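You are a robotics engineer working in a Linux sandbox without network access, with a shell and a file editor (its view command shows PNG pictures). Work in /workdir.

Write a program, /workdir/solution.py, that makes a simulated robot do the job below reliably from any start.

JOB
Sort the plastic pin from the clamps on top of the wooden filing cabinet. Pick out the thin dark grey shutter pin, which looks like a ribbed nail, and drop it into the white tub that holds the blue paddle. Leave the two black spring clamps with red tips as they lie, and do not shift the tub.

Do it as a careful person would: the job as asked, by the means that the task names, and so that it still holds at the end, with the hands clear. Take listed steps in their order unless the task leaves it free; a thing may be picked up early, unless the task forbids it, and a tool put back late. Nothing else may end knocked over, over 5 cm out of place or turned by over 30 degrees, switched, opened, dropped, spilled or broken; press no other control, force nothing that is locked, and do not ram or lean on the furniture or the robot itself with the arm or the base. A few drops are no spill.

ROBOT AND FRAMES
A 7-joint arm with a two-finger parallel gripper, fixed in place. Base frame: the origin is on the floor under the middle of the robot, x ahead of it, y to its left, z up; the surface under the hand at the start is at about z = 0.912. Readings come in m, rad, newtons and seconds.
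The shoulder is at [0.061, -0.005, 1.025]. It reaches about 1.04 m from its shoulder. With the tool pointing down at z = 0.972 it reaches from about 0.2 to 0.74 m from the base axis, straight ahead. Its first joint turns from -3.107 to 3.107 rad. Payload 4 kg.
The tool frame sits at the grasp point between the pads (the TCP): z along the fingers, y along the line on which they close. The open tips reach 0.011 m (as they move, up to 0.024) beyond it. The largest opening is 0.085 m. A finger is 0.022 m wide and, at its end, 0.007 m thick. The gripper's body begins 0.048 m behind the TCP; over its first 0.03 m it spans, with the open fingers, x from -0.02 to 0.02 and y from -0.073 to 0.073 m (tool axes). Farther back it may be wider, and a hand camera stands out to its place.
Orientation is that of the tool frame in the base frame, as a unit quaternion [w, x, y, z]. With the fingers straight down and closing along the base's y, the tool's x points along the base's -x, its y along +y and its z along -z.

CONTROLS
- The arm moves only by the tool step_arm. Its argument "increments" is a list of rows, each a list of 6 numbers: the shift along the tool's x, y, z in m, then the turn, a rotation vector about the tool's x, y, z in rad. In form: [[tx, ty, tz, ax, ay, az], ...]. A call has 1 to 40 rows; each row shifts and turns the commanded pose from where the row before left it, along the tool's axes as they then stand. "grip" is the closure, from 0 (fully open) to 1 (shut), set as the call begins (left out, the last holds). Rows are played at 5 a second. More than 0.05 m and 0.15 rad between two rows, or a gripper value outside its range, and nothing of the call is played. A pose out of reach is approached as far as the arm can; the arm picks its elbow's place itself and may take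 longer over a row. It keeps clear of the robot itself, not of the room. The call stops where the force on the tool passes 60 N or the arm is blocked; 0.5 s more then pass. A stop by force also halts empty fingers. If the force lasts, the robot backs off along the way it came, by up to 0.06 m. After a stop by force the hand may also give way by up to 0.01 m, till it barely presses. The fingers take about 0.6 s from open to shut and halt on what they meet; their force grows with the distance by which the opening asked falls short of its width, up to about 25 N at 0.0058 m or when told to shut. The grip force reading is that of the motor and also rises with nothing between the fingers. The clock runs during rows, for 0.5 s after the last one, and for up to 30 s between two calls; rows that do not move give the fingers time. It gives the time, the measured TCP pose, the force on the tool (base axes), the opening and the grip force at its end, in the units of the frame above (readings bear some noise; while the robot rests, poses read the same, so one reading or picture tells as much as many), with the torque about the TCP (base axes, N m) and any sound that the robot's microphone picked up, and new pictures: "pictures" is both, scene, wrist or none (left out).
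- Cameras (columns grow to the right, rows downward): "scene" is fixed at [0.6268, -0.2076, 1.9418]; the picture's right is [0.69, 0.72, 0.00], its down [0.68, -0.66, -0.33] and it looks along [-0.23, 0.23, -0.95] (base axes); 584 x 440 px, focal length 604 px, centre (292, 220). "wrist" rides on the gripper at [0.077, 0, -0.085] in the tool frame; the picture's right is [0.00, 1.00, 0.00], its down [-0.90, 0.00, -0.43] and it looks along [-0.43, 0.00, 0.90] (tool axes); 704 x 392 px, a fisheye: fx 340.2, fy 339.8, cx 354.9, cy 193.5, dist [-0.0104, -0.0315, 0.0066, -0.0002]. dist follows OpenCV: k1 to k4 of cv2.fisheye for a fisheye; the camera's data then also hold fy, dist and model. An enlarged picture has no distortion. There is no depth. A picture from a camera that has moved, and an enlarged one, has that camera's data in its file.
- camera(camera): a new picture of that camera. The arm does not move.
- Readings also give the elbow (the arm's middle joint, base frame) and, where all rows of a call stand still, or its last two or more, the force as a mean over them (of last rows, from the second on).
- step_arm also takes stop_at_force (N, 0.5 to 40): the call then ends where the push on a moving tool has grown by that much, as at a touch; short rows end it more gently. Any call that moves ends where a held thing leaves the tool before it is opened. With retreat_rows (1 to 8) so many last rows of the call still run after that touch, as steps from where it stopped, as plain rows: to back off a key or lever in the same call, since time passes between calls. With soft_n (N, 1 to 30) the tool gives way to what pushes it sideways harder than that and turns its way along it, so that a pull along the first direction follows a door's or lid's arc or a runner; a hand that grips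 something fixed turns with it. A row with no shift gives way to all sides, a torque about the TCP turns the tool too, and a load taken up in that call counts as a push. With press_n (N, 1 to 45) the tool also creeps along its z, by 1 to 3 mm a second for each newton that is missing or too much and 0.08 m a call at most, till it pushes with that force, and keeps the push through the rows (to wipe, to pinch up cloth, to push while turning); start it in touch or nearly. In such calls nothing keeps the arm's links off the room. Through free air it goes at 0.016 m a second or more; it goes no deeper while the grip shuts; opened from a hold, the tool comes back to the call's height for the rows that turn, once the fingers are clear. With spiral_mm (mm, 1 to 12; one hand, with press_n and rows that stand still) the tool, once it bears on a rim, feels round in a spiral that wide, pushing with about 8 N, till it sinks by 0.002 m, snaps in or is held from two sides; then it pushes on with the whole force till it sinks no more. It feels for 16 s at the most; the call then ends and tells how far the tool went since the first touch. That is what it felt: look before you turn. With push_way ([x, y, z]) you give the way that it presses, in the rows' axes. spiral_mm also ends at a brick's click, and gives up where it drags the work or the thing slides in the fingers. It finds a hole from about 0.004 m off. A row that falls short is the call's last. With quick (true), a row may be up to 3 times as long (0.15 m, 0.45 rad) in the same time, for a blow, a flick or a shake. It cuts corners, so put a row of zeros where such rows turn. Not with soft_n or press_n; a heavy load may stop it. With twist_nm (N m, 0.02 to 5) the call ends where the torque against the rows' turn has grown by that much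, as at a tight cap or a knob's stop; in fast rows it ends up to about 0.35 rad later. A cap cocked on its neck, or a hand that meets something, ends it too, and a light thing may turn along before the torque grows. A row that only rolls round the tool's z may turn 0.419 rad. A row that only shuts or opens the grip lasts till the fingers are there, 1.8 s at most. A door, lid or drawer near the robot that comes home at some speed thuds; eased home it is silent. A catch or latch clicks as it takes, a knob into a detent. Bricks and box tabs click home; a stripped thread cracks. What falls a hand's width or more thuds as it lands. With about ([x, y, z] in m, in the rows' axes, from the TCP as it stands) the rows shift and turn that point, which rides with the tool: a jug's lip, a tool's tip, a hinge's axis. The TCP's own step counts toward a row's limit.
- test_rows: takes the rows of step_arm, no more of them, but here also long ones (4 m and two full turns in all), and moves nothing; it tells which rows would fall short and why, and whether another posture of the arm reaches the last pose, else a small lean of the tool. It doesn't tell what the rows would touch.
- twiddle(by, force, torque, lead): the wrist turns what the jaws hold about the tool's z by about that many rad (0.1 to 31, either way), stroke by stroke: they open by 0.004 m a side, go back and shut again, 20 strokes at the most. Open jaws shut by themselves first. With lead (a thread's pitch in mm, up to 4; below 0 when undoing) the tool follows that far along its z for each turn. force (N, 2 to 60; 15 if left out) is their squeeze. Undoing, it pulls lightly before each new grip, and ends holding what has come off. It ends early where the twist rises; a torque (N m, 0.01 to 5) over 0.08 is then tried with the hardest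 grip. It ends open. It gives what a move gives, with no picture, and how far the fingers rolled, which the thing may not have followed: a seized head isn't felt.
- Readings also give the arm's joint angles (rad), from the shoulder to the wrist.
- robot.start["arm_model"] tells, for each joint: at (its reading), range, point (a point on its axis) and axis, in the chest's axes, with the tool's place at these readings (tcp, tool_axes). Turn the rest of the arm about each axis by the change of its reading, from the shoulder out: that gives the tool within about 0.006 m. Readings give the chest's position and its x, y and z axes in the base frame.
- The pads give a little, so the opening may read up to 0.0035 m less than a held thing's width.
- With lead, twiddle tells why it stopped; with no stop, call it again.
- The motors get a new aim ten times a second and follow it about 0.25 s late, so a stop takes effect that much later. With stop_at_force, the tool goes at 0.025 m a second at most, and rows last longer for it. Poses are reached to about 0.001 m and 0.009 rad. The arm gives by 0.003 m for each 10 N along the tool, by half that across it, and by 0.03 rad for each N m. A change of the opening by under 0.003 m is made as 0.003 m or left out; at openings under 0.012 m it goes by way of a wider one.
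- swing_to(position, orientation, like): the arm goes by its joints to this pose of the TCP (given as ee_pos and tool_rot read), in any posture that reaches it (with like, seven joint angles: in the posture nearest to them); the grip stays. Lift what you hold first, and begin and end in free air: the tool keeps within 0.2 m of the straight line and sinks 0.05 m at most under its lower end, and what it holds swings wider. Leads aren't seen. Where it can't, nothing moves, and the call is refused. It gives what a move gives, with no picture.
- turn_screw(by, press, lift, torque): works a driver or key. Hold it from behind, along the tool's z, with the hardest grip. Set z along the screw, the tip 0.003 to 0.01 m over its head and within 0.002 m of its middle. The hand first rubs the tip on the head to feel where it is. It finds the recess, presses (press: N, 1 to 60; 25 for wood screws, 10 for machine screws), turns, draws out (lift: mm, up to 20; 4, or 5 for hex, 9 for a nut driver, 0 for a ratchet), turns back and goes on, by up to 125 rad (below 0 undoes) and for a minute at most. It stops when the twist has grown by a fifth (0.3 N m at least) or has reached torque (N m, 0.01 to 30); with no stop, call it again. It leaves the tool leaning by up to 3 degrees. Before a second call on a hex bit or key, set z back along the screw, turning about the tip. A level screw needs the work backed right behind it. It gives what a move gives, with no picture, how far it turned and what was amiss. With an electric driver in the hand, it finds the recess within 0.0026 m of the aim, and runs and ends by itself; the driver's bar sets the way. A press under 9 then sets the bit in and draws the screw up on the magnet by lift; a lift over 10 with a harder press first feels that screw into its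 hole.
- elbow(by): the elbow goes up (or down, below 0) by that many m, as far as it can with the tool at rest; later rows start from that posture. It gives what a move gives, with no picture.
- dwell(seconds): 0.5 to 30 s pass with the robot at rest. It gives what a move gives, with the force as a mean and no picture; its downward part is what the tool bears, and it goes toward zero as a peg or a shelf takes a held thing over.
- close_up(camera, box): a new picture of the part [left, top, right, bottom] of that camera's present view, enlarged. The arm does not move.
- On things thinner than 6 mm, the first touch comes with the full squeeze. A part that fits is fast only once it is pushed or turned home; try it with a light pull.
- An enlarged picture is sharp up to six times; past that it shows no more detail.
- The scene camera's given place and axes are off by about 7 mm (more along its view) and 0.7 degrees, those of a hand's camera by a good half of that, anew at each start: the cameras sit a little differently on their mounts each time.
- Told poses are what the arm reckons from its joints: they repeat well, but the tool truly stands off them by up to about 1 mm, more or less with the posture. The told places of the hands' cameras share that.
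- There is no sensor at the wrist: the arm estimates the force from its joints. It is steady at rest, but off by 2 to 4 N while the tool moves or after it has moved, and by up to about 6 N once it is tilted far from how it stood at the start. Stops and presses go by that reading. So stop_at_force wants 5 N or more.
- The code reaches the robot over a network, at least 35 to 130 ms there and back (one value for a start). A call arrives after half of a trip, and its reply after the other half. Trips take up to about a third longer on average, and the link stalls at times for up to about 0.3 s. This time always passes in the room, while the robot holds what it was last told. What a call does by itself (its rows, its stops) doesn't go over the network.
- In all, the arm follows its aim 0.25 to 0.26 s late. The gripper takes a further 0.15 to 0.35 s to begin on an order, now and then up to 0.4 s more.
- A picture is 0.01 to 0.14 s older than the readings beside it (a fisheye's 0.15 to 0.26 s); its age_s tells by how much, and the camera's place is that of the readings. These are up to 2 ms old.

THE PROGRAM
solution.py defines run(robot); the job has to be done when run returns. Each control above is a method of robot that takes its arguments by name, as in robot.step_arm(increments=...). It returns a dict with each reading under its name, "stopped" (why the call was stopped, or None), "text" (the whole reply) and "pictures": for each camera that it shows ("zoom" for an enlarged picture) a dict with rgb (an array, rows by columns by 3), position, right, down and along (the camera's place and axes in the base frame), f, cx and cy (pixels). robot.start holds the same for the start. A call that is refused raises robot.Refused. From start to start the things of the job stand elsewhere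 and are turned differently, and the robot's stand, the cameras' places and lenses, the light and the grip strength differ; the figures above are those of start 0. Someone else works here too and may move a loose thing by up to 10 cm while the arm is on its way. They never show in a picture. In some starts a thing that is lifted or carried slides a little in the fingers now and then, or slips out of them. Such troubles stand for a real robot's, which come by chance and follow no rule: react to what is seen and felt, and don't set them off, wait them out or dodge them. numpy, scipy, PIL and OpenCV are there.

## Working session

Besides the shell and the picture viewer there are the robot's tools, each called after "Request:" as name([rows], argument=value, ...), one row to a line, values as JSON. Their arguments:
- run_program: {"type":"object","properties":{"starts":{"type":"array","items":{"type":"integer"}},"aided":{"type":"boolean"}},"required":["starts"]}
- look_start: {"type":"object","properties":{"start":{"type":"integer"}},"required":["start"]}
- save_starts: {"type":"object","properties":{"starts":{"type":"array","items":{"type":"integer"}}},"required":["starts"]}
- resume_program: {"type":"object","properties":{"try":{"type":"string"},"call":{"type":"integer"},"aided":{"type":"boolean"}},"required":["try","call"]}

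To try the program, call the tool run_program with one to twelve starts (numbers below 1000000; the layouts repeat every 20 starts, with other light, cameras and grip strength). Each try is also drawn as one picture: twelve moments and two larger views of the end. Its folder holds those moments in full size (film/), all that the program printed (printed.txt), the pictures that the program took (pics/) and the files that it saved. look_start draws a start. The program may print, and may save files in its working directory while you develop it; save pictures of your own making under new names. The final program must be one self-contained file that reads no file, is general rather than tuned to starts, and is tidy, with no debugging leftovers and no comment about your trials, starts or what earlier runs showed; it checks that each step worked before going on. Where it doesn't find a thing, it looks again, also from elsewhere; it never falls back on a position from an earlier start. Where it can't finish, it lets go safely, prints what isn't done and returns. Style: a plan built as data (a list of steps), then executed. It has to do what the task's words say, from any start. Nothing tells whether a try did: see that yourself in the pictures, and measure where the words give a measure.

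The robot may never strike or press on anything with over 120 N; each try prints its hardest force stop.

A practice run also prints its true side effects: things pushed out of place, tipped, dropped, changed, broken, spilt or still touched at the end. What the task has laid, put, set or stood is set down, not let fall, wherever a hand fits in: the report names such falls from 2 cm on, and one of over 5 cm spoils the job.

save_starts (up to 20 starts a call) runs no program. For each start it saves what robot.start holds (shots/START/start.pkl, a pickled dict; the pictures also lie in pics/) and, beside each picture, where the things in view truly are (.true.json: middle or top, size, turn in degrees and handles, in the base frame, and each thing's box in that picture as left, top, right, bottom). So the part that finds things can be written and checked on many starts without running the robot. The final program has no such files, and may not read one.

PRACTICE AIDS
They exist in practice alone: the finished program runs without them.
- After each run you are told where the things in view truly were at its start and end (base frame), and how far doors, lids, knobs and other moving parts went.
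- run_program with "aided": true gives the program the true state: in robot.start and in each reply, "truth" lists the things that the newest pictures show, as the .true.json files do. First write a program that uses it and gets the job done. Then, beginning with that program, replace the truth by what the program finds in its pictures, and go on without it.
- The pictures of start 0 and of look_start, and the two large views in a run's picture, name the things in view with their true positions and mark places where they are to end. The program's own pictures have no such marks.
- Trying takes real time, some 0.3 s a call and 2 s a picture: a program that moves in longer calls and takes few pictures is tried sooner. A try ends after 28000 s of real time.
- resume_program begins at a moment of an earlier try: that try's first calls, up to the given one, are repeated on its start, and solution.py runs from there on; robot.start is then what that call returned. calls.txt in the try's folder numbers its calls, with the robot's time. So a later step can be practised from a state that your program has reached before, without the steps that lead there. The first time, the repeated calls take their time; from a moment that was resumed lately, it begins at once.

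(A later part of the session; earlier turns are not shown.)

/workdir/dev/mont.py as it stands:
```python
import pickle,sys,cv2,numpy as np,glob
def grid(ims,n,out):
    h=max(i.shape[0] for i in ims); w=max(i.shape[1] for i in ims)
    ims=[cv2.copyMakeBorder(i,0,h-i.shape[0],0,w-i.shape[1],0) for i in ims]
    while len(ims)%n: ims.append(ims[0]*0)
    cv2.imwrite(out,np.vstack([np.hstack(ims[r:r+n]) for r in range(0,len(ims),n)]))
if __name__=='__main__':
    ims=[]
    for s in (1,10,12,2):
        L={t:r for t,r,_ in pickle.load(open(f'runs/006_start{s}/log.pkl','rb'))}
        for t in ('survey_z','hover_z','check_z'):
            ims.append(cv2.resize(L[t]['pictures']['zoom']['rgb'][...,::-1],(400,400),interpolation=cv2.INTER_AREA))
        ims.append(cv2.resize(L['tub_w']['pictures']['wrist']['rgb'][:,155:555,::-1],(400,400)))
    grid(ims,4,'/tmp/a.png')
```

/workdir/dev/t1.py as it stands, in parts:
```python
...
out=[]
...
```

View /tmp/a.png

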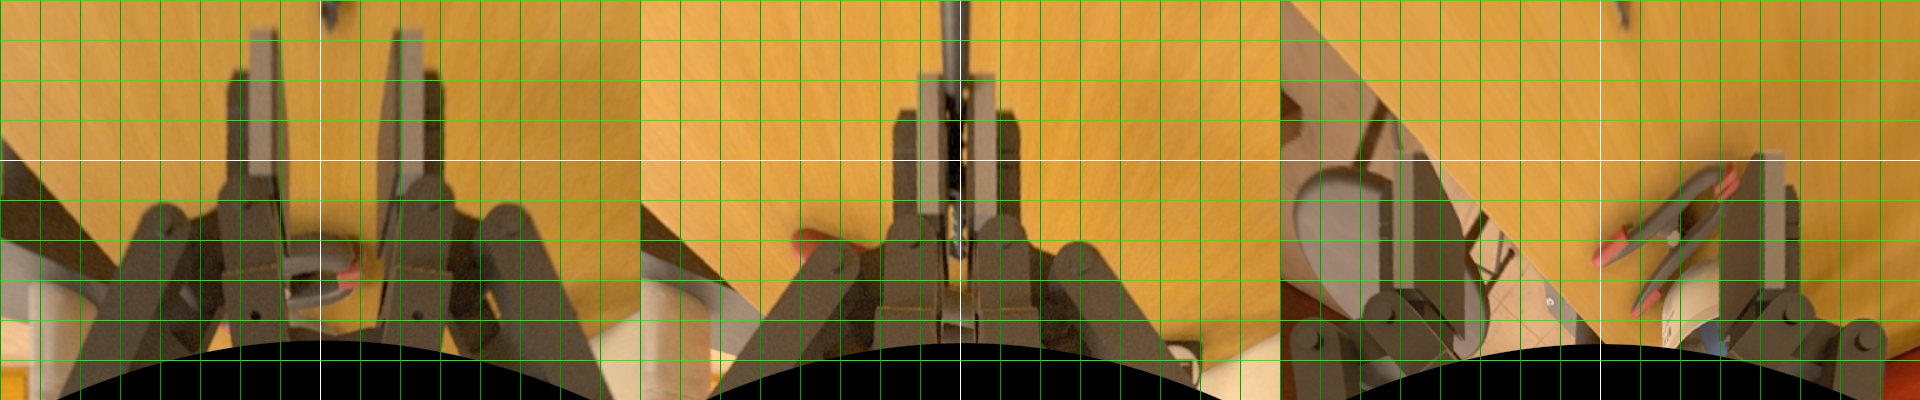

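```bash
cd /workdir; cp solution.py dev/explore.py; cat > dev/p1.py <<'EOF'
"""Pick the shutter pin off the cabinet top and drop it into the tub that holds the blue paddle."""
from collections import namedtuple

import cv2
import numpy as np
from scipy.spatial.transform import Rotation

# The things (m).
TOP_Z = 0.912            # nominal height of the top; the fingertips feel for the real one
PIN_LENGTH = 0.076
PIN_WIDTH = 0.009        # over the ribs
PIN_Z = TOP_Z + 0.006    # its axis, lying
CLAMP_HEIGHT = 0.027
TUB_RADIUS = 0.065       # at the rim
RIM_Z = TOP_Z + 0.125
TUB_FLOOR_RADIUS = 0.052

# The hand (m, tool axes).
FULL_GAP = 0.085
TIP = 0.0235             # how far the nearly shut fingertips reach beyond the TCP
FINGER_HALF_WIDTH = 0.011
TIP_THICKNESS = 0.007

UP = np.array([0.0, 0.0, 1.0])

Pin = namedtuple("Pin", "centre yaw score")   # yaw: from its point to its head
Tub = namedtuple("Tub", "centre paddle_yaw score")  # paddle_yaw: where the paddle leans to


# ---------------------------------------------------------------- geometry

def wrap(angle):
    return (angle + np.pi) % (2 * np.pi) - np.pi


def heading(vector):
    return np.arctan2(vector[1], vector[0])


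def level(yaw):
    """The level unit vector of that heading."""
    return np.array([np.cos(yaw), np.sin(yaw), 0.0])


def at_height(point, z):
    return np.array([point[0], point[1], z])


def project(picture, points):
    """Pixels (column, row) of base-frame points in a pinhole or fisheye picture."""
    rays = np.asarray(points) - picture["position"]
    x, y, z = (rays @ picture[axis] for axis in ("right", "down", "along"))
    if "dist" in picture:
        radius = np.hypot(x, y) + 1e-9
        angle = np.arctan2(radius, z)
        scale = angle * np.polyval([*picture["dist"][::-1], 1.0], angle ** 2) / radius
        scale = np.where(angle < 1.05, scale, 1e6)
    else:
        scale = 1 / np.maximum(z, 1e-6)
    return np.stack([picture["cx"] + picture["f"] * x * scale,
                     picture["cy"] + picture.get("fy", picture["f"]) * y * scale], axis=-1)


# ---------------------------------------------------------------- seeing

def disc(radius):
    size = 2 * int(round(radius)) + 1
    return cv2.getStructuringElement(cv2.MORPH_ELLIPSE, (size, size))


def morph(mask, operation, radius):
    return cv2.morphologyEx(mask.astype(np.uint8), operation, disc(radius)) > 0


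class PlaneView:
    """A picture redrawn to scale on a square of a plane, level unless axes are given."""

    def __init__(self, picture, centre, half_size, pitch=0.001, axes=np.eye(3)[:2]):
        self.centre, self.pitch, self.axes = np.asarray(centre, float), pitch, np.asarray(axes)
        self.middle = int(round(half_size / pitch))
        rows, columns = np.indices((2 * self.middle + 1,) * 2)
        self.points = self.point(np.stack([columns, rows], axis=-1))
        pixels = project(picture, self.points).astype(np.float32)
        height, width = picture["rgb"].shape[:2]
        self.seen = ((pixels >= 0) & (pixels <= (width - 1, height - 1))).all(axis=-1)
        smooth = cv2.GaussianBlur(picture["rgb"].astype(np.float32), (0, 0), 0.7)
        self.rgb = cv2.remap(smooth, np.clip(pixels, -9, 9999), None, cv2.INTER_LINEAR)
        red, green, blue = np.moveaxis(self.rgb, -1, 0)
        self.yellowness = (green - blue) / (green + blue + 15)  # shadows hardly change it
        self.red = (red > 2.4 * green + 10) & (self.yellowness < 0.36) & (red > 50)
        self.blue = (blue > 1.15 * red + 4) & (blue > green)
        self.wood = self.yellowness > 0.42

    def point(self, cells):
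        return self.centre + ((np.asarray(cells) - self.middle) * self.pitch) @ self.axes

    def cell(self, points):
        return (np.asarray(points) - self.centre) @ self.axes.T / self.pitch + self.middle

    def read(self, layer, points):
        """The values of a layer of this view at base-frame points."""
        cells = np.clip(np.rint(self.cell(points)).astype(int), 0, 2 * self.middle)
        return layer[cells[..., 1], cells[..., 0]]

    def distance_to(self, mask):
        free = (~mask).astype(np.uint8)
        return np.minimum(cv2.distanceTransform(free, cv2.DIST_L2, 5) * self.pitch, 1.0)

    def outline(self):
        """The mask of the wooden top with all that stands on it."""
        hull = np.zeros(self.wood.shape, np.uint8)
        count, labels, stats, _ = cv2.connectedComponentsWithStats(
            morph(self.wood, cv2.MORPH_OPEN, 0.006 / self.pitch).astype(np.uint8))
        if count > 1:
            largest = labels == 1 + np.argmax(stats[1:, cv2.CC_STAT_AREA])
            cv2.fillConvexPoly(hull, cv2.convexHull(cv2.findNonZero(largest.astype(np.uint8))), 1)
        return hull > 0


def match_pin(view, solid, bare, allowed):
    """The best fit of a pin-sized solid bar with bare ground along both sides."""
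    reach = int((PIN_LENGTH / 2 + 0.012) / view.pitch)
    y, x = np.mgrid[-reach:reach + 1, -reach:reach + 1] * view.pitch
    solid_layer, bare_layer = solid.astype(np.float32), bare.astype(np.float32)

    def share(layer, region):
        kernel = region.astype(np.float32) / region.sum()
        return cv2.filter2D(layer, -1, kernel, borderType=cv2.BORDER_CONSTANT)

    best = Pin(view.centre, 0.0, 0.0)
    for yaw in np.radians(np.arange(0, 180, 5)):
        along, across = x * np.cos(yaw) + y * np.sin(yaw), y * np.cos(yaw) - x * np.sin(yaw)
        core = share(solid_layer, (abs(along) < PIN_LENGTH / 2 - 0.002) & (abs(across) < 0.0016))
        left, right = (share(bare_layer, (abs(along) < 0.027) & (abs(across - side) < 0.0016))
                       for side in (-0.0065, 0.0065))
        ends = share(bare_layer, (abs(abs(along) - PIN_LENGTH / 2 - 0.005) < 0.004) & (abs(across) < 0.005))
        score = core ** 2 * left * right * (0.7 + 0.3 * ends) * allowed
        cell = np.unravel_index(np.argmax(score), score.shape)
        if score[cell] > best.score:
            best = Pin(view.point(cell[::-1]), yaw, float(score[cell]))
    return best


def refine_pin(view, solid, pin):
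    """Fit the axis to the shaft's pixels and turn it to point at the wider end."""
    centre, yaw = pin.centre, pin.yaw
    points = view.points[solid]
    for _ in range(2):
        along, across = ((points - centre) @ level(yaw + turn) for turn in (0, np.pi / 2))
        shaft = (abs(along) < 0.027) & (abs(across) < 0.0055)
        slope, offset = np.polyfit(along[shaft], across[shaft], 1)
        centre, yaw = centre + offset * level(yaw + np.pi / 2), yaw + np.arctan(slope)
    end = (abs(abs(along) - PIN_LENGTH / 2 + 0.004) < 0.006) & (abs(across) < 0.009)
    return Pin(centre, yaw if along[end].sum() > 0 else yaw + np.pi, pin.score)


def pin_on_top(view, least=0.0):
    """The pin lying on the wood, or None."""
    solid = view.seen & ~view.wood & ~view.red & ~view.blue
    pin = match_pin(view, solid, view.wood, view.distance_to(view.red) > 0.005)
    return refine_pin(view, solid, pin) if pin.score > least else None


def pin_hint(view):
    """Where a coarse picture suggests the pin, or None."""
    green = view.rgb[..., 1]
    surround = cv2.morphologyEx(green, cv2.MORPH_CLOSE, disc(0.012 / view.pitch))
    solid = view.seen & ~view.red & (~view.wood | (green < 0.62 * surround))
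    bare = view.wood & (green > 0.5 * surround)
    pin = match_pin(view, solid, bare, view.outline() & (view.distance_to(view.red) > 0.005))
    return pin if pin.score > 0.0 else None


def pin_in_tub(picture, tub):
    view = PlaneView(picture, at_height(tub.centre, TOP_Z + 0.018), TUB_RADIUS + 0.02)
    shade = np.log(view.rgb.sum(axis=-1) + 10)
    depth = cv2.morphologyEx(shade, cv2.MORPH_BLACKHAT, disc(0.009 / view.pitch))
    inside = np.linalg.norm(view.points - view.centre, axis=-1) < TUB_FLOOR_RADIUS
    return match_pin(view, (depth > 0.22) & ~view.blue, (depth < 0.22) | view.blue, inside), view, depth


def find_tub(picture, around, half_size, pitch=0.002, least=0.0):
    """The white rim round the blue paddle, or None."""
    view = PlaneView(picture, at_height(around, RIM_Z), half_size, pitch)
    blue = morph(view.blue, cv2.MORPH_OPEN, 0.004 / pitch)
    if not blue.any():
        return None
    white = np.log(view.rgb.min(axis=-1) + 30)
    spokes = np.array([level(a) for a in np.linspace(0, 2 * np.pi, 90, endpoint=False)])

    def rim_scores(centres):
        inner, outer = (centres[:, None] + (TUB_RADIUS + step) * spokes for step in (-0.003, 0.003))
        edge = np.clip((view.read(white, inner) - view.read(white, outer)) / 0.25, 0, 1)
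        return (edge * view.read(view.seen, outer) * ~view.read(view.wood, inner)).mean(axis=1)

    centres = view.points[view.distance_to(blue) < TUB_RADIUS]
    scores = rim_scores(centres)
    if scores.max() <= least:
        return None
    centre = centres[scores > 0.93 * scores.max()].mean(axis=0)
    paddle = view.points[blue] - centre
    spread = np.linalg.norm(paddle, axis=1)
    near = spread < 2.5 * TUB_RADIUS
    return Tub(centre, heading((paddle[near] * spread[near, None] ** 2).sum(axis=0)), float(scores.max()))


def camera_error(picture, position, axes, gap):
    """How far the hand camera is off across its view (tool axes), from where the fingertips show."""
    tips = position + axes @ (FINGER_HALF_WIDTH, 0, TIP)
    view = PlaneView(picture, tips, gap / 2 + 0.032, 0.0004, axes.T[1:])
    reach = int((gap / 2 + 0.016) / view.pitch)
    ahead, side = np.mgrid[-reach:reach + 1, -reach:reach + 1] * view.pitch
    side = abs(side) - gap / 2
    inner = 0.0023 * np.clip(-ahead / 0.012, 0, 1) * gap / 0.027  # the pads' inner faces show too

    def fingers(margin):
        tip = (ahead < margin) & (side > -inner - margin) & (side < TIP_THICKNESS + margin)
        return tip | ((ahead < -0.01 + margin) & (side > 0) & (side < 0.0125 + margin))

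    body = fingers(0) & ~fingers(-0.002) & (ahead > -0.016)
    rim = fingers(0.002) & ~fingers(0) & (ahead > -0.016)
    wood = view.wood.astype(np.float32)
    on_body, on_rim = (cv2.matchTemplate(wood, (m / m.sum()).astype(np.float32), cv2.TM_CCORR) for m in (body, rim))
    score = on_rim - on_body
    row, column = np.unravel_index(np.argmax(score), score.shape)
    seen_at = view.point((column + reach, row + reach))
    ray = (seen_at - picture["position"]) / np.linalg.norm(seen_at - picture["position"])
    error = tips - seen_at
    return axes.T @ (error - (error @ ray) * ray), score.max()
EOF
cat > dev/t3.py <<'EOF'
import sys,json,time; sys.path.insert(0,'dev')
from mont import *
from p1 import *
np.set_printoptions(precision=1,suppress=True)
for i in range(60):
    s=pickle.load(open(f'shots/{i}/start.pkl','rb')); T={t['name']:t for t in json.load(open(f'shots/{i}/pics/000_scene.true.json'))['things']}
    pic=s['pictures']['scene']; pin=np.array(T['mangled pin']['centre']); tub=np.array(T['old compound tub']['centre'])
    t0=time.time()
    v=PlaneView(pic,[0.45,0,PIN_Z],0.55,0.002); p=pin_hint(v); t1=time.time()
    t=find_tub(pic,[0.45,0],0.55)
    print(i,'pin',np.round((p.centre-pin)[:2]*1000),round(p.score,2),'tub',np.round((t.centre-tub)[:2]*1000),round(np.degrees(t.paddle_yaw)),round(t.score,2),end=' | ' if i%2==0 else '\n')
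print(t1-t0,time.time()-t1)
EOF
python3 dev/t3.py
```

```text
0 pin [-5. -4.] 0.67 tub [-4. -5.] -141 0.54 | 1 pin [-15.   7.] 0.78 tub [-121. -137.] 56 0.55
2 pin [-4. -5.] 0.99 tub [-11.  -8.] -135 0.52 | 3 pin [-14.   1.] 0.55 tub [-15.   7.] -137 0.61
4 pin [-18.   9.] 0.48 tub [-17.   9.] -136 0.54 | 5 pin [10.  3.] 0.97 tub [2. 1.] -133 0.54
6 pin [  4. -10.] 0.92 tub [ 2. -7.] -134 0.71 | 7 pin [ 7. -1.] 0.95 tub [-40. -56.] 61 0.48
8 pin [-12.   1.] 0.9 tub [-115. -139.] 58 0.49 | 9 pin [ 12. -11.] 0.66 tub [10. -4.] -134 0.52
10 pin [-18.  20.] 0.88 tub [-15.  20.] -137 0.84 | 11 pin [-10.   4.] 0.7 tub [-120. -134.] 55 0.5
12 pin [-4. -7.] 0.71 tub [ 1. -7.] -142 0.55 | 13 pin [  9. -13.] 0.82 tub [  6. -11.] -135 0.6
14 pin [9. 1.] 0.95 tub [4. 0.] -135 0.81 | 15 pin [ 1. 13.] 0.9 tub [ 3. 18.] -133 0.6
16 pin [-5.  9.] 0.79 tub [-6.  6.] -134 0.58 | 17 pin [ 5. -2.] 0.95 tub [5. 2.] -135 0.78
18 pin [-7. -1.] 0.97 tub [-3.  3.] -133 0.67 | 19 pin [11.  1.] 0.92 tub [ 8. -0.] -132 0.55
20 pin [-11.   2.] 0.95 tub [-14.  -2.] -133 0.63 | 21 pin [-7.  3.] 0.98 tub [-10.   5.] -137 0.65
22 pin [10. 13.] 0.97 tub [10. 15.] -133 0.59 | 23 pin [ 4. -1.] 0.88 tub [1. 3.] -135 0.58
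24 pin [14.  3.] 0.49 tub [ 8. -1.] -137 0.57 | 25 pin [12.  9.] 0.84 tub [6. 5.] -135 0.72
26 pin [-10.  12.] 0.71 tub [-127. -133.] 53 0.53 | 27 pin [19. -7.] 0.71 tub [14. -6.] -135 0.53
28 pin [-6. -5.] 0.92 tub [-6. -4.] -133 0.7 | 29 pin [-10.  -7.] 0.83 tub [-12.  -6.] -136 0.58
30 pin [-14.  10.] 0.7 tub [-14.  11.] -136 0.93 | 31 pin [14.  8.] 0.87 tub [11.  5.] -131 0.55
32 pin [-16.  17.] 0.58 tub [-21.  14.] -137 0.51 | 33 pin [13.  1.] 0.72 tub [-51. -72.] 42 0.48
34 pin [9. 1.] 1.0 tub [3. 3.] -133 0.55 | 35 pin [-7.  3.] 0.69 tub [-8.  0.] -133 0.51
36 pin [5. 5.] 0.92 tub [-0.  3.] -138 0.48 | 37 pin [-1.  8.] 0.85 tub [-5.  6.] -136 0.84
38 pin [ 1. 13.] 0.62 tub [10. 15.] -140 0.54 | 39 pin [-1. -7.] 0.74 tub [-0. -8.] -137 0.63
40 pin [-17.  10.] 0.95 tub [-21.  10.] -136 0.54 | 41 pin [19.  1.] 0.9 tub [23. -3.] -143 0.5
42 pin [10.  1.] 0.6 tub [7. 2.] -138 0.82 | 43 pin [ 6. -3.] 0.47 tub [-67. -96.] 52 0.5
44 pin [2. 1.] 0.62 tub [ 3. -3.] -140 0.56 | 45 pin [-2. 11.] 0.79 tub [-3.  8.] -140 0.55
46 pin [10.  4.] 0.87 tub [10.  6.] -139 0.6 | 47 pin [5. 9.] 0.97 tub [-2. 10.] -133 0.52
48 pin [ 0. -1.] 0.98 tub [-3.  0.] -136 0.8 | 49 pin [8. 7.] 0.97 tub [10.  8.] -133 0.64
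50 pin [12.  8.] 0.91 tub [12.  4.] -139 0.6 | 51 pin [ 12. -22.] 1.0 tub [ 15. -11.] -135 0.5
52 pin [ 8. 11.] 0.75 tub [ -67. -106.] 61 0.46 | 53 pin [ 15. -13.] 0.85 tub [14. -7.] -135 0.71
54 pin [ 3. -7.] 1.0 tub [ -2. -10.] -133 0.51 | 55 pin [ 5. -9.] 0.81 tub [-38. -67.] 57 0.47
56 pin [ 1. -3.] 0.95 tub [-3. -3.] -132 0.54 | 57 pin [-7. -8.] 0.89 tub [ -88. -134.] 61 0.46
58 pin [-5. 15.] 0.85 tub [-10.  14.] -134 0.6 | 59 pin [  3. -11.] 0.83 tub [ 0. -5.] -134 0.62
1.5372672080993652 0.09396719932556152
```

```bash
cd /workdir; cat > dev/t4.py <<'EOF'
import sys,json,time; sys.path.insert(0,'dev')
from mont import *
from p1 import *
np.set_printoptions(precision=1,suppress=True)
ims=[]
for s in (1,10,12,2,16,17,6,25):
    L={t:(r,p) for t,r,p in pickle.load(open(f'runs/006_start{s}/log.pkl','rb'))}
    T={t['name']:t for t in L['start'][0]['truth']}; pin=np.array(T['mangled pin']['centre']); tub=np.array(T['old compound tub']['centre'])
    def get(tag):
        r,p=L[tag]; pic=list(r['pictures'].values())[0]; q=p['tool_rot']; return pic,np.array(p['ee_pos']),Rotation.from_quat([*q[1:],q[0]]).as_matrix(),p['finger_gap']
    print('--',s)
    E={}
    for tag in ('hover_w','low_w','touch_w'):
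        pic,pos,R,gap=get(tag); E[tag]=camera_error(pic,pos,R,gap)
    print('  cal',[(np.round(e*1000,1).tolist(),round(float(sc),2)) for e,sc in E.values()])
    e=E['hover_w'][0]; out=[]
    for tag,half in (('survey_w',0.3),('survey_z',0.15),('hover_w',0.08),('low_w',0.07),('touch_w',0.07)):
        pic,pos,R,gap=get(tag); pic=dict(pic,position=pic['position']+R@e)
        v=PlaneView(pic,at_height(pin,PIN_Z),half,0.001 if half<0.2 else 0.0015); p=pin_on_top(v)
        solid=v.seen & ~v.wood & ~v.red & ~v.blue
        f=match_pin(v,solid,v.wood,(v.distance_to(v.red)>0.005)&(np.linalg.norm(v.points-pin,axis=-1)>0.045))
        d=(p.centre-pin)*1000
        out.append(f"{tag} a{d@level(.785):.1f} l{d@level(2.356):.1f} y{np.degrees(p.yaw):.0f} s{p.score:.2f}/{f.score:.2f}")
        if tag in('survey_z','low_w') and s in (1,10,12,17): ims.append(cv2.resize(np.dstack([solid,v.wood*0.4,v.red]).astype(np.float32)*255,(300,300)).astype(np.uint8))
    print('  ',' | '.join(out))
    pic,pos,R,gap=get('tub_w'); pic=dict(pic,position=pic['position']+R@e); t=find_tub(pic,tub,0.2,0.001)
    pic,pos,R,gap=get('check_z'); pz,v,depth=pin_in_tub(pic,t)
    pw=pin_in_tub(get('check_w')[0],t)[0]
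    print('   tub',(t.centre-tub)[:2]*1000,round(np.degrees(t.paddle_yaw)),round(t.score,2),'in tub',round(pz.score,2),round(pw.score,2))
    ims.append(cv2.resize(np.dstack([np.clip(depth*400,0,255),(depth>.22)*200,v.blue*200]).astype(np.uint8),(300,300)))
grid(ims,6,'/tmp/a.png')
EOF
python3 dev/t4.py
```

```text
-- 1
  cal [([4.0, 1.3, 2.7], 0.51), ([4.0, 0.9, 2.7], 0.49), ([3.7, 1.3, 2.4], 0.59)]
   survey_w a3.2 l-1.1 y44 s0.96/0.15 | survey_z a1.4 l-1.1 y44 s0.99/0.14 | hover_w a3.5 l0.5 y44 s0.99/0.14 | low_w a4.2 l-0.3 y44 s1.00/0.14 | touch_w a2.8 l0.1 y44 s0.61/0.13
   tub [ 6.7 -3.5] -138 0.53 in tub 0.35 0.57
-- 10
  cal [([0.5, -1.6, 0.3], 0.56), ([0.3, -2.0, 0.2], 0.62), ([0.4, -1.6, 0.2], 0.53)]
   survey_w a5.3 l-0.8 y44 s1.00/0.14 | survey_z a1.4 l-1.5 y44 s1.00/0.12 | hover_w a2.1 l-0.6 y44 s0.99/0.16 | low_w a2.1 l-1.1 y44 s0.95/0.12 | touch_w a2.8 l-1.3 y44 s0.77/0.11
   tub [-0.5 -1.7] -135 0.81 in tub 0.4 0.38
-- 12
  cal [([3.3, -1.2, 2.2], 0.71), ([3.3, -1.6, 2.2], 0.73), ([3.3, -1.2, 2.2], 0.62)]
   survey_w a4.2 l-0.1 y42 s0.84/0.12 | survey_z a1.4 l0.1 y40 s0.86/0.11 | hover_w a1.5 l-1.0 y40 s0.85/0.19 | low_w a2.2 l-0.3 y40 s0.85/0.13 | touch_w a3.5 l-0.8 y39 s0.61/0.11
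   tub [1.  0.5] -134 0.81 in tub 0.29 0.52
-- 2
  cal [([-4.4, -4.9, -2.3], 0.46), ([-3.3, -2.7, -1.9], 0.46), ([-4.7, -4.1, -2.5], 0.5)]
   survey_w a5.3 l-1.3 y45 s1.00/0.16 | survey_z a3.5 l-0.8 y44 s1.00/0.15 | hover_w a2.1 l0.9 y44 s1.00/0.14 | low_w a3.5 l1.4 y44 s0.99/0.12 | touch_w a2.8 l1.5 y45 s0.76/0.11
   tub [2.2 0.2] -134 0.8 in tub 0.58 0.49
-- 16
  cal [([-1.5, 5.1, -0.7], 0.6), ([-1.0, 5.1, -0.4], 0.63), ([-2.0, 4.7, -1.0], 0.64)]
   survey_w a2.1 l-1.1 y45 s1.00/0.12 | survey_z a2.1 l-0.7 y44 s1.00/0.12 | hover_w a2.8 l0.0 y44 s1.00/0.14 | low_w a2.1 l0.4 y44 s0.99/0.11 | touch_w a2.8 l0.3 y45 s0.79/0.11
   tub [-0.6 -0.1] -135 0.83 in tub 0.59 0.52
-- 17
  cal [([3.8, 3.8, 2.6], 0.71), ([3.6, 3.8, 2.5], 0.7), ([3.4, 3.7, 2.3], 0.69)]
   survey_w a5.3 l-4.2 y45 s1.00/0.17 | survey_z a3.5 l-3.4 y44 s0.99/0.16 | hover_w a4.2 l1.5 y44 s1.00/0.15 | low_w a3.5 l-0.0 y44 s1.00/0.14 | touch_w a2.8 l0.1 y45 s0.86/0.13
   tub [ 3.8 -2.8] -137 0.61 in tub 0.51 0.48
-- 6
  cal [([1.0, 2.4, 0.7], 0.53), ([4.6, 1.8, 3.0], 0.54), ([0.7, 0.8, 0.4], 0.56)]
   survey_w a4.2 l-1.9 y44 s0.98/0.16 | survey_z a2.8 l-1.5 y44 s0.99/0.15 | hover_w a3.5 l-0.5 y44 s1.00/0.15 | low_w a3.5 l-0.7 y44 s1.00/0.14 | touch_w a4.2 l-1.4 y44 s0.82/0.13
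   tub [ 1.5 -2. ] -135 0.73 in tub 0.57 0.55
-- 25
  cal [([-0.1, 3.2, 0.1], 0.62), ([0.1, 4.0, 0.2], 0.61), ([-0.1, 4.4, 0.1], 0.58)]
   survey_w a5.3 l0.1 y44 s0.97/0.15 | survey_z a2.1 l0.4 y45 s0.99/0.14 | hover_w a2.1 l1.4 y44 s0.97/0.16 | low_w a2.8 l1.3 y45 s0.95/0.11 | touch_w a2.8 l1.4 y45 s0.68/0.11
   tub [0.7 0.2] -135 0.82 in tub 0.35 0.46
```

View /tmp/a.png

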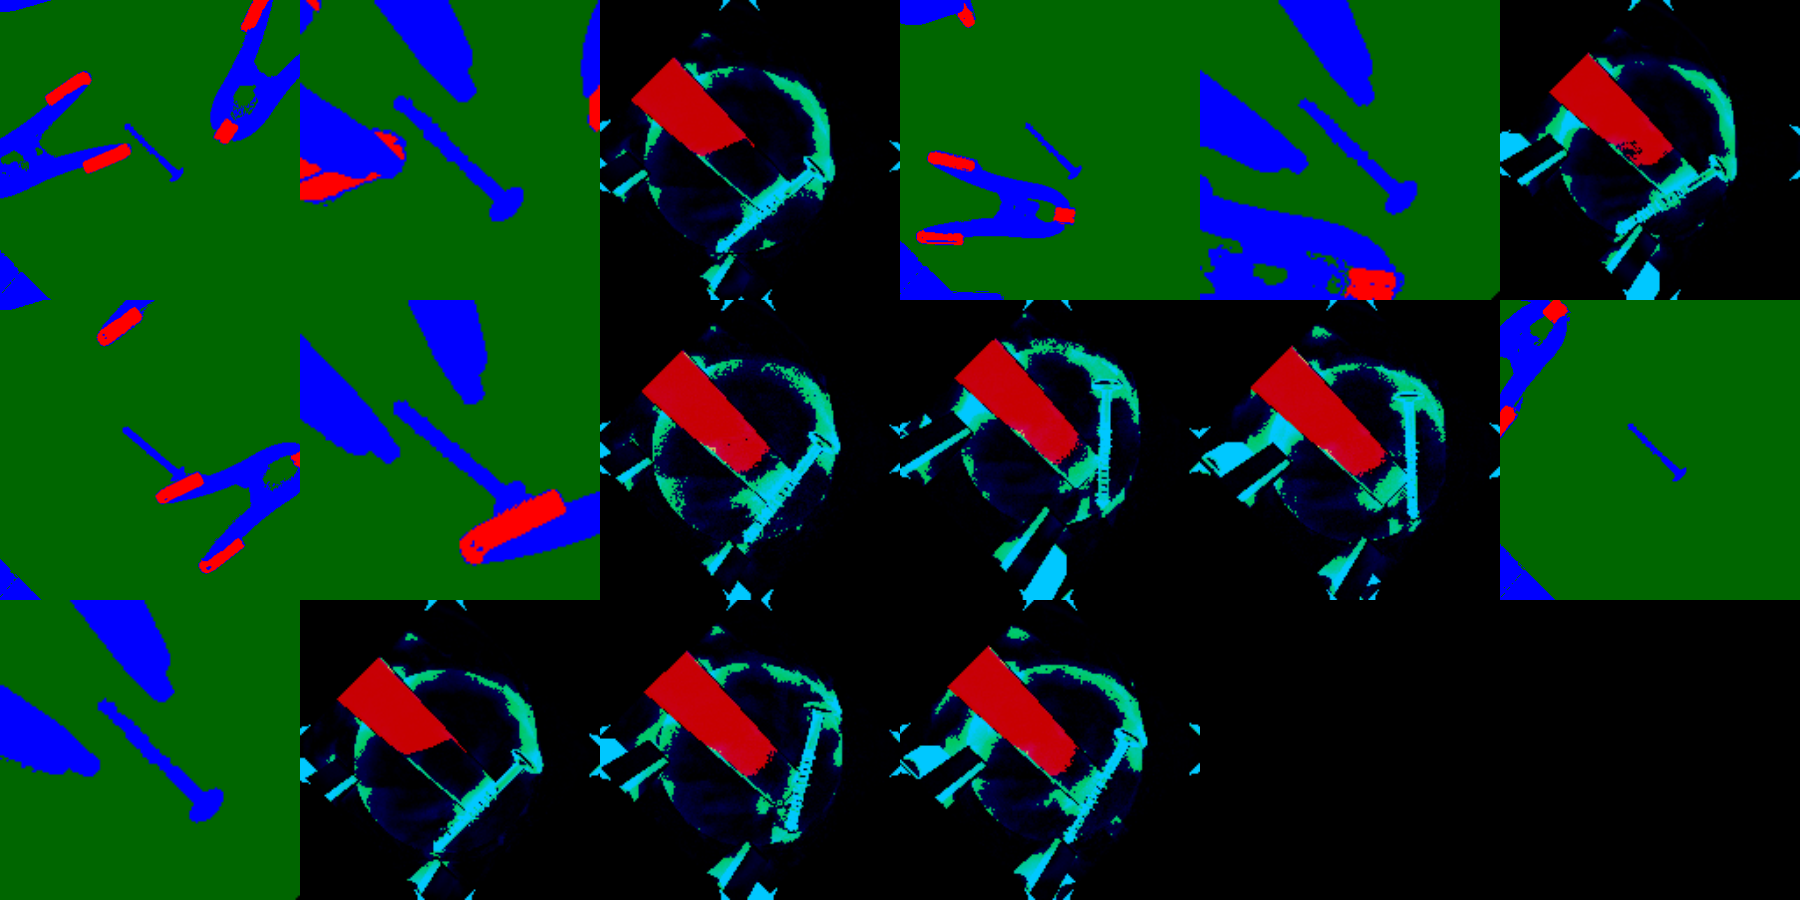

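```bash
cd /workdir; python3 - <<'EOF'
s=open('dev/p1.py').read()
a=s.index('def match_pin'); b=s.index('def refine_pin')
s=s[:a]+'''def best_bar(view, rate, allowed):
    """The pin-sized bar that rates highest; rate gets mean(layer, part of the bar)."""
    reach = int((PIN_LENGTH / 2 + 0.012) / view.pitch)
    y, x = np.mgrid[-reach:reach + 1, -reach:reach + 1] * view.pitch
    best = Pin(view.centre, 0.0, 0.0)
    for yaw in np.radians(np.arange(0, 180, 5)):
        along, across = x * np.cos(yaw) + y * np.sin(yaw), y * np.cos(yaw) - x * np.sin(yaw)
        parts = {"core": (abs(along) < PIN_LENGTH / 2 - 0.002) & (abs(across) < 0.0016),
                 "left": (abs(along) < 0.027) & (abs(across - 0.0065) < 0.0016),
                 "right": (abs(along) < 0.027) & (abs(across + 0.0065) < 0.0016),
                 "ends": (abs(abs(along) - PIN_LENGTH / 2 - 0.005) < 0.004) & (abs(across) < 0.005)}

        def mean(layer, part):
            kernel = parts[part].astype(np.float32) / parts[part].sum()
            return cv2.filter2D(layer.astype(np.float32), -1, kernel, borderType=cv2.BORDER_CONSTANT)

        score = rate(mean) * allowed
        cell = np.unravel_index(np.argmax(score), score.shape)
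        if score[cell] > best.score:
            best = Pin(view.point(cell[::-1]), yaw, float(score[cell]))
    return best


def match_pin(view, solid, bare, allowed):
    """The best fit of a solid bar with bare wood round it."""
    return best_bar(view, lambda mean: mean(solid, "core") ** 2 * mean(bare, "left") * mean(bare, "right")
                    * (0.7 + 0.3 * mean(bare, "ends")), allowed)


'''+s[b:]
a=s.index('def pin_in_tub'); b=s.index('def camera_error')
s=s[:a]+'''def pin_in_tub(picture, tub, hide=None):
    view = PlaneView(picture, at_height(tub.centre, TOP_Z + 0.018), TUB_RADIUS + 0.02)
    shade = np.log(view.rgb.max(axis=-1) + 5)
    depth = np.minimum(cv2.morphologyEx(shade, cv2.MORPH_BLACKHAT, disc(0.007 / view.pitch)), 0.5)
    inside = np.linalg.norm(view.points - view.centre, axis=-1) < 0.042
    if hide is not None: inside &= abs((view.points-hide.centre)@level(hide.yaw+np.pi/2))>0.015
    return best_bar(view, lambda mean: mean(depth, "core") - np.maximum(mean(depth, "left"), mean(depth, "right")), inside), view, depth


def find_tub(picture, around, half_size, pitch=0.002, least=0.0):
    """The white rim round the blue paddle, or None."""
    view = PlaneView(picture, at_height(around, RIM_Z), half_size, pitch)
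    blue = morph(view.blue, cv2.MORPH_OPEN, 0.004 / pitch)
    if not blue.any():
        return None
    white = cv2.GaussianBlur(np.log(view.rgb.min(axis=-1) + 30), (0, 0), 0.001 / pitch)
    slope = np.stack([*np.gradient(white, pitch)[::-1], 0 * white], axis=-1) * view.seen[..., None]
    slope /= np.maximum(np.linalg.norm(slope, axis=-1, keepdims=True), 20)  # all clear edges count alike
    spokes = np.array([level(a) for a in np.linspace(0, 2 * np.pi, 72, endpoint=False)])
    centres = view.points[view.distance_to(blue) < 0.7 * TUB_RADIUS]

    def rim_share(radius):
        edges = view.read(slope, centres[:, None] + radius * spokes)
        return (((edges * spokes).sum(axis=-1)) ** 8).mean(axis=1)

    scores = np.max([rim_share(TUB_RADIUS + step) for step in (-0.002, 0, 0.002)], axis=0)
    if scores.max() <= least:
        return None
    centre = centres[scores > 0.93 * scores.max()].mean(axis=0)
    paddle = view.points[blue] - centre
    spread = np.linalg.norm(paddle, axis=1)
    near = spread < 2.5 * TUB_RADIUS
    far=np.linalg.norm(centres-centre,axis=1)>0.03
    return Tub(centre, heading((paddle[near] * spread[near, None] ** 2).sum(axis=0)), (float(scores.max()),float(scores[far].max())))


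'''+s[b:]
open('dev/p1.py','w').write(s)
EOF
cat > dev/t3.py <<'EOF'
import sys,json,time; sys.path.insert(0,'dev')
from mont import *
from p1 import *
np.set_printoptions(precision=2,suppress=True)
for i in range(60):
    s=pickle.load(open(f'shots/{i}/start.pkl','rb')); T={t['name']:t for t in json.load(open(f'shots/{i}/pics/000_scene.true.json'))['things']}
    pic=s['pictures']['scene']; tub=np.array(T['old compound tub']['centre'])
    t=find_tub(pic,[0.45,0],0.55)
    print(i,np.round((t.centre-tub)[:2]*1000),round(np.degrees(t.paddle_yaw)),np.array(t.score),end=' | ' if i%4<3 else '\n')
ims=[]
for s in (1,10,12,2,16,17,6,25):
    L={t:(r,p) for t,r,p in pickle.load(open(f'runs/006_start{s}/log.pkl','rb'))}
    T={t['name']:t for t in L['start'][0]['truth']}; tub=np.array(T['old compound tub']['centre'])
    def get(tag):
        r,p=L[tag]; pic=list(r['pictures'].values())[0]; q=p['tool_rot']; return pic,np.array(p['ee_pos']),Rotation.from_quat([*q[1:],q[0]]).as_matrix(),p['finger_gap']
    pic,pos,R,gap=get('hover_w'); e,sc=camera_error(pic,pos,R,gap); pic=dict(pic,position=pic['position']+R@e)
    v=PlaneView(pic,pos+R@(0.011,0,TIP),0.03,0.0002,R.T[1:]); im=np.ascontiguousarray(v.rgb[...,::-1].astype(np.uint8))
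    cv2.drawContours(im,cv2.findContours(v.wood.astype(np.uint8),cv2.RETR_LIST,1)[0],-1,(0,255,0))
    for y in (gap/2,gap/2+.007,gap/2+.0125):
        for sg in(-1,1): im[::3,int(150+sg*y/.0002)]=255
    im[150,::3]=255; ims.append(im)
    pic,pos,R,gap=get('tub_w'); pic=dict(pic,position=pic['position']+R@e); t=find_tub(pic,tub,0.2,0.001)
    o=[]
    for tag in('check_z','check_w'):
        pz=pin_in_tub(get(tag)[0],t)[0]; o+=[pz.score,pin_in_tub(get(tag)[0],t,pz)[0].score]
    print(s,'tub',(t.centre-tub)[:2]*1000,round(np.degrees(t.paddle_yaw)),np.array(t.score),'in tub',np.array(o))
grid(ims,4,'/tmp/a.png')
EOF
python3 dev/t3.py
```

```text
0 [-10.  -4.] -137 [0.83 0.47] | 1 [-21.   3.] -135 [0.8  0.45] | 2 [-8. -9.] -137 [0.82 0.38] | 3 [-16.   5.] -137 [0.83 0.36]
4 [-18.   9.] -135 [0.74 0.41] | 5 [ 3. -1.] -134 [0.85 0.37] | 6 [  1. -10.] -134 [0.84 0.35] | 7 [ 2. -1.] -134 [0.8  0.48]
8 [-18.   1.] -135 [0.78 0.45] | 9 [ 9. -6.] -134 [0.73 0.42] | 10 [-14.  21.] -137 [0.88 0.37] | 11 [-15.   4.] -137 [0.71 0.42]
12 [-8. -5.] -137 [0.81 0.47] | 13 [  2. -15.] -134 [0.85 0.35] | 14 [5. 1.] -136 [0.85 0.41] | 15 [ 4. 15.] -135 [0.78 0.41]
16 [-6.  4.] -135 [0.84 0.43] | 17 [ 4. -0.] -136 [0.83 0.4 ] | 18 [-3.  0.] -135 [0.83 0.38] | 19 [10. -2.] -134 [0.78 0.42]
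20 [-14.  -2.] -134 [0.81 0.33] | 21 [-7.  3.] -141 [0.88 0.49] | 22 [10. 12.] -134 [0.81 0.45] | 23 [1. 0.] -136 [0.77 0.42]
24 [-2. -4.] -134 [0.75 0.36] | 25 [7. 5.] -135 [0.81 0.43] | 26 [-17.   3.] -139 [0.77 0.53] | 27 [13. -9.] -136 [0.77 0.37]
28 [-5. -4.] -133 [0.88 0.39] | 29 [-12.  -7.] -136 [0.82 0.36] | 30 [-14.  11.] -136 [0.86 0.36] | 31 [13.  3.] -133 [0.83 0.46]
32 [-22.  13.] -137 [0.83 0.45] | 33 [8. 2.] -136 [0.77 0.46] | 34 [6. 1.] -135 [0.81 0.44] | 35 [-6. -1.] -134 [0.77 0.46]
36 [-2.  5.] -136 [0.83 0.38] | 37 [-8.  9.] -133 [0.85 0.41] | 38 [-6.  9.] -136 [0.78 0.38] | 39 [-2. -9.] -136 [0.83 0.38]
40 [-21.   9.] -136 [0.78 0.4 ] | 41 [11. -3.] -137 [0.78 0.4 ] | 42 [6. 3.] -137 [0.84 0.43] | 43 [-2. -5.] -136 [0.78 0.46]
44 [-2. -1.] -136 [0.84 0.46] | 45 [-11.   7.] -136 [0.82 0.38] | 46 [5. 6.] -137 [0.81 0.41] | 47 [-0.  8.] -135 [0.75 0.45]
48 [-2.  0.] -137 [0.86 0.39] | 49 [9. 6.] -133 [0.83 0.41] | 50 [7. 3.] -137 [0.84 0.38] | 51 [  4. -24.] -136 [0.78 0.37]
52 [5. 3.] -134 [0.86 0.45] | 53 [14. -9.] -136 [0.77 0.33] | 54 [ -0. -11.] -135 [0.79 0.45] | 55 [ -2. -10.] -135 [0.78 0.46]
56 [-1. -6.] -134 [0.79 0.45] | 57 [ -7. -10.] -134 [0.73 0.41] | 58 [-9. 12.] -135 [0.82 0.34] | 59 [-0. -7.] -135 [0.78 0.41]
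1 tub [ 3.09 -4.18] -136 [0.74 0.42] in tub [0.27 0.16 0.32 0.17]
10 tub [ 0.33 -2.17] -136 [0.77 0.36] in tub [0.2  0.15 0.24 0.14]
12 tub [1.11 0.33] -135 [0.81 0.34] in tub [0.21 0.14 0.19 0.14]
2 tub [ 4.   -0.55] -135 [0.78 0.42] in tub [0.36 0.24 0.22 0.21]
16 tub [ 0.08 -0.23] -135 [0.79 0.39] in tub [0.38 0.18 0.26 0.16]
17 tub [ 2.67 -2.67] -136 [0.76 0.37] in tub [0.26 0.15 0.29 0.15]
6 tub [ 2.  -3.2] -136 [0.79 0.39] in tub [0.31 0.15 0.23 0.12]
25 tub [1.5 0.4] -135 [0.78 0.38] in tub [0.3  0.16 0.18 0.16]
```

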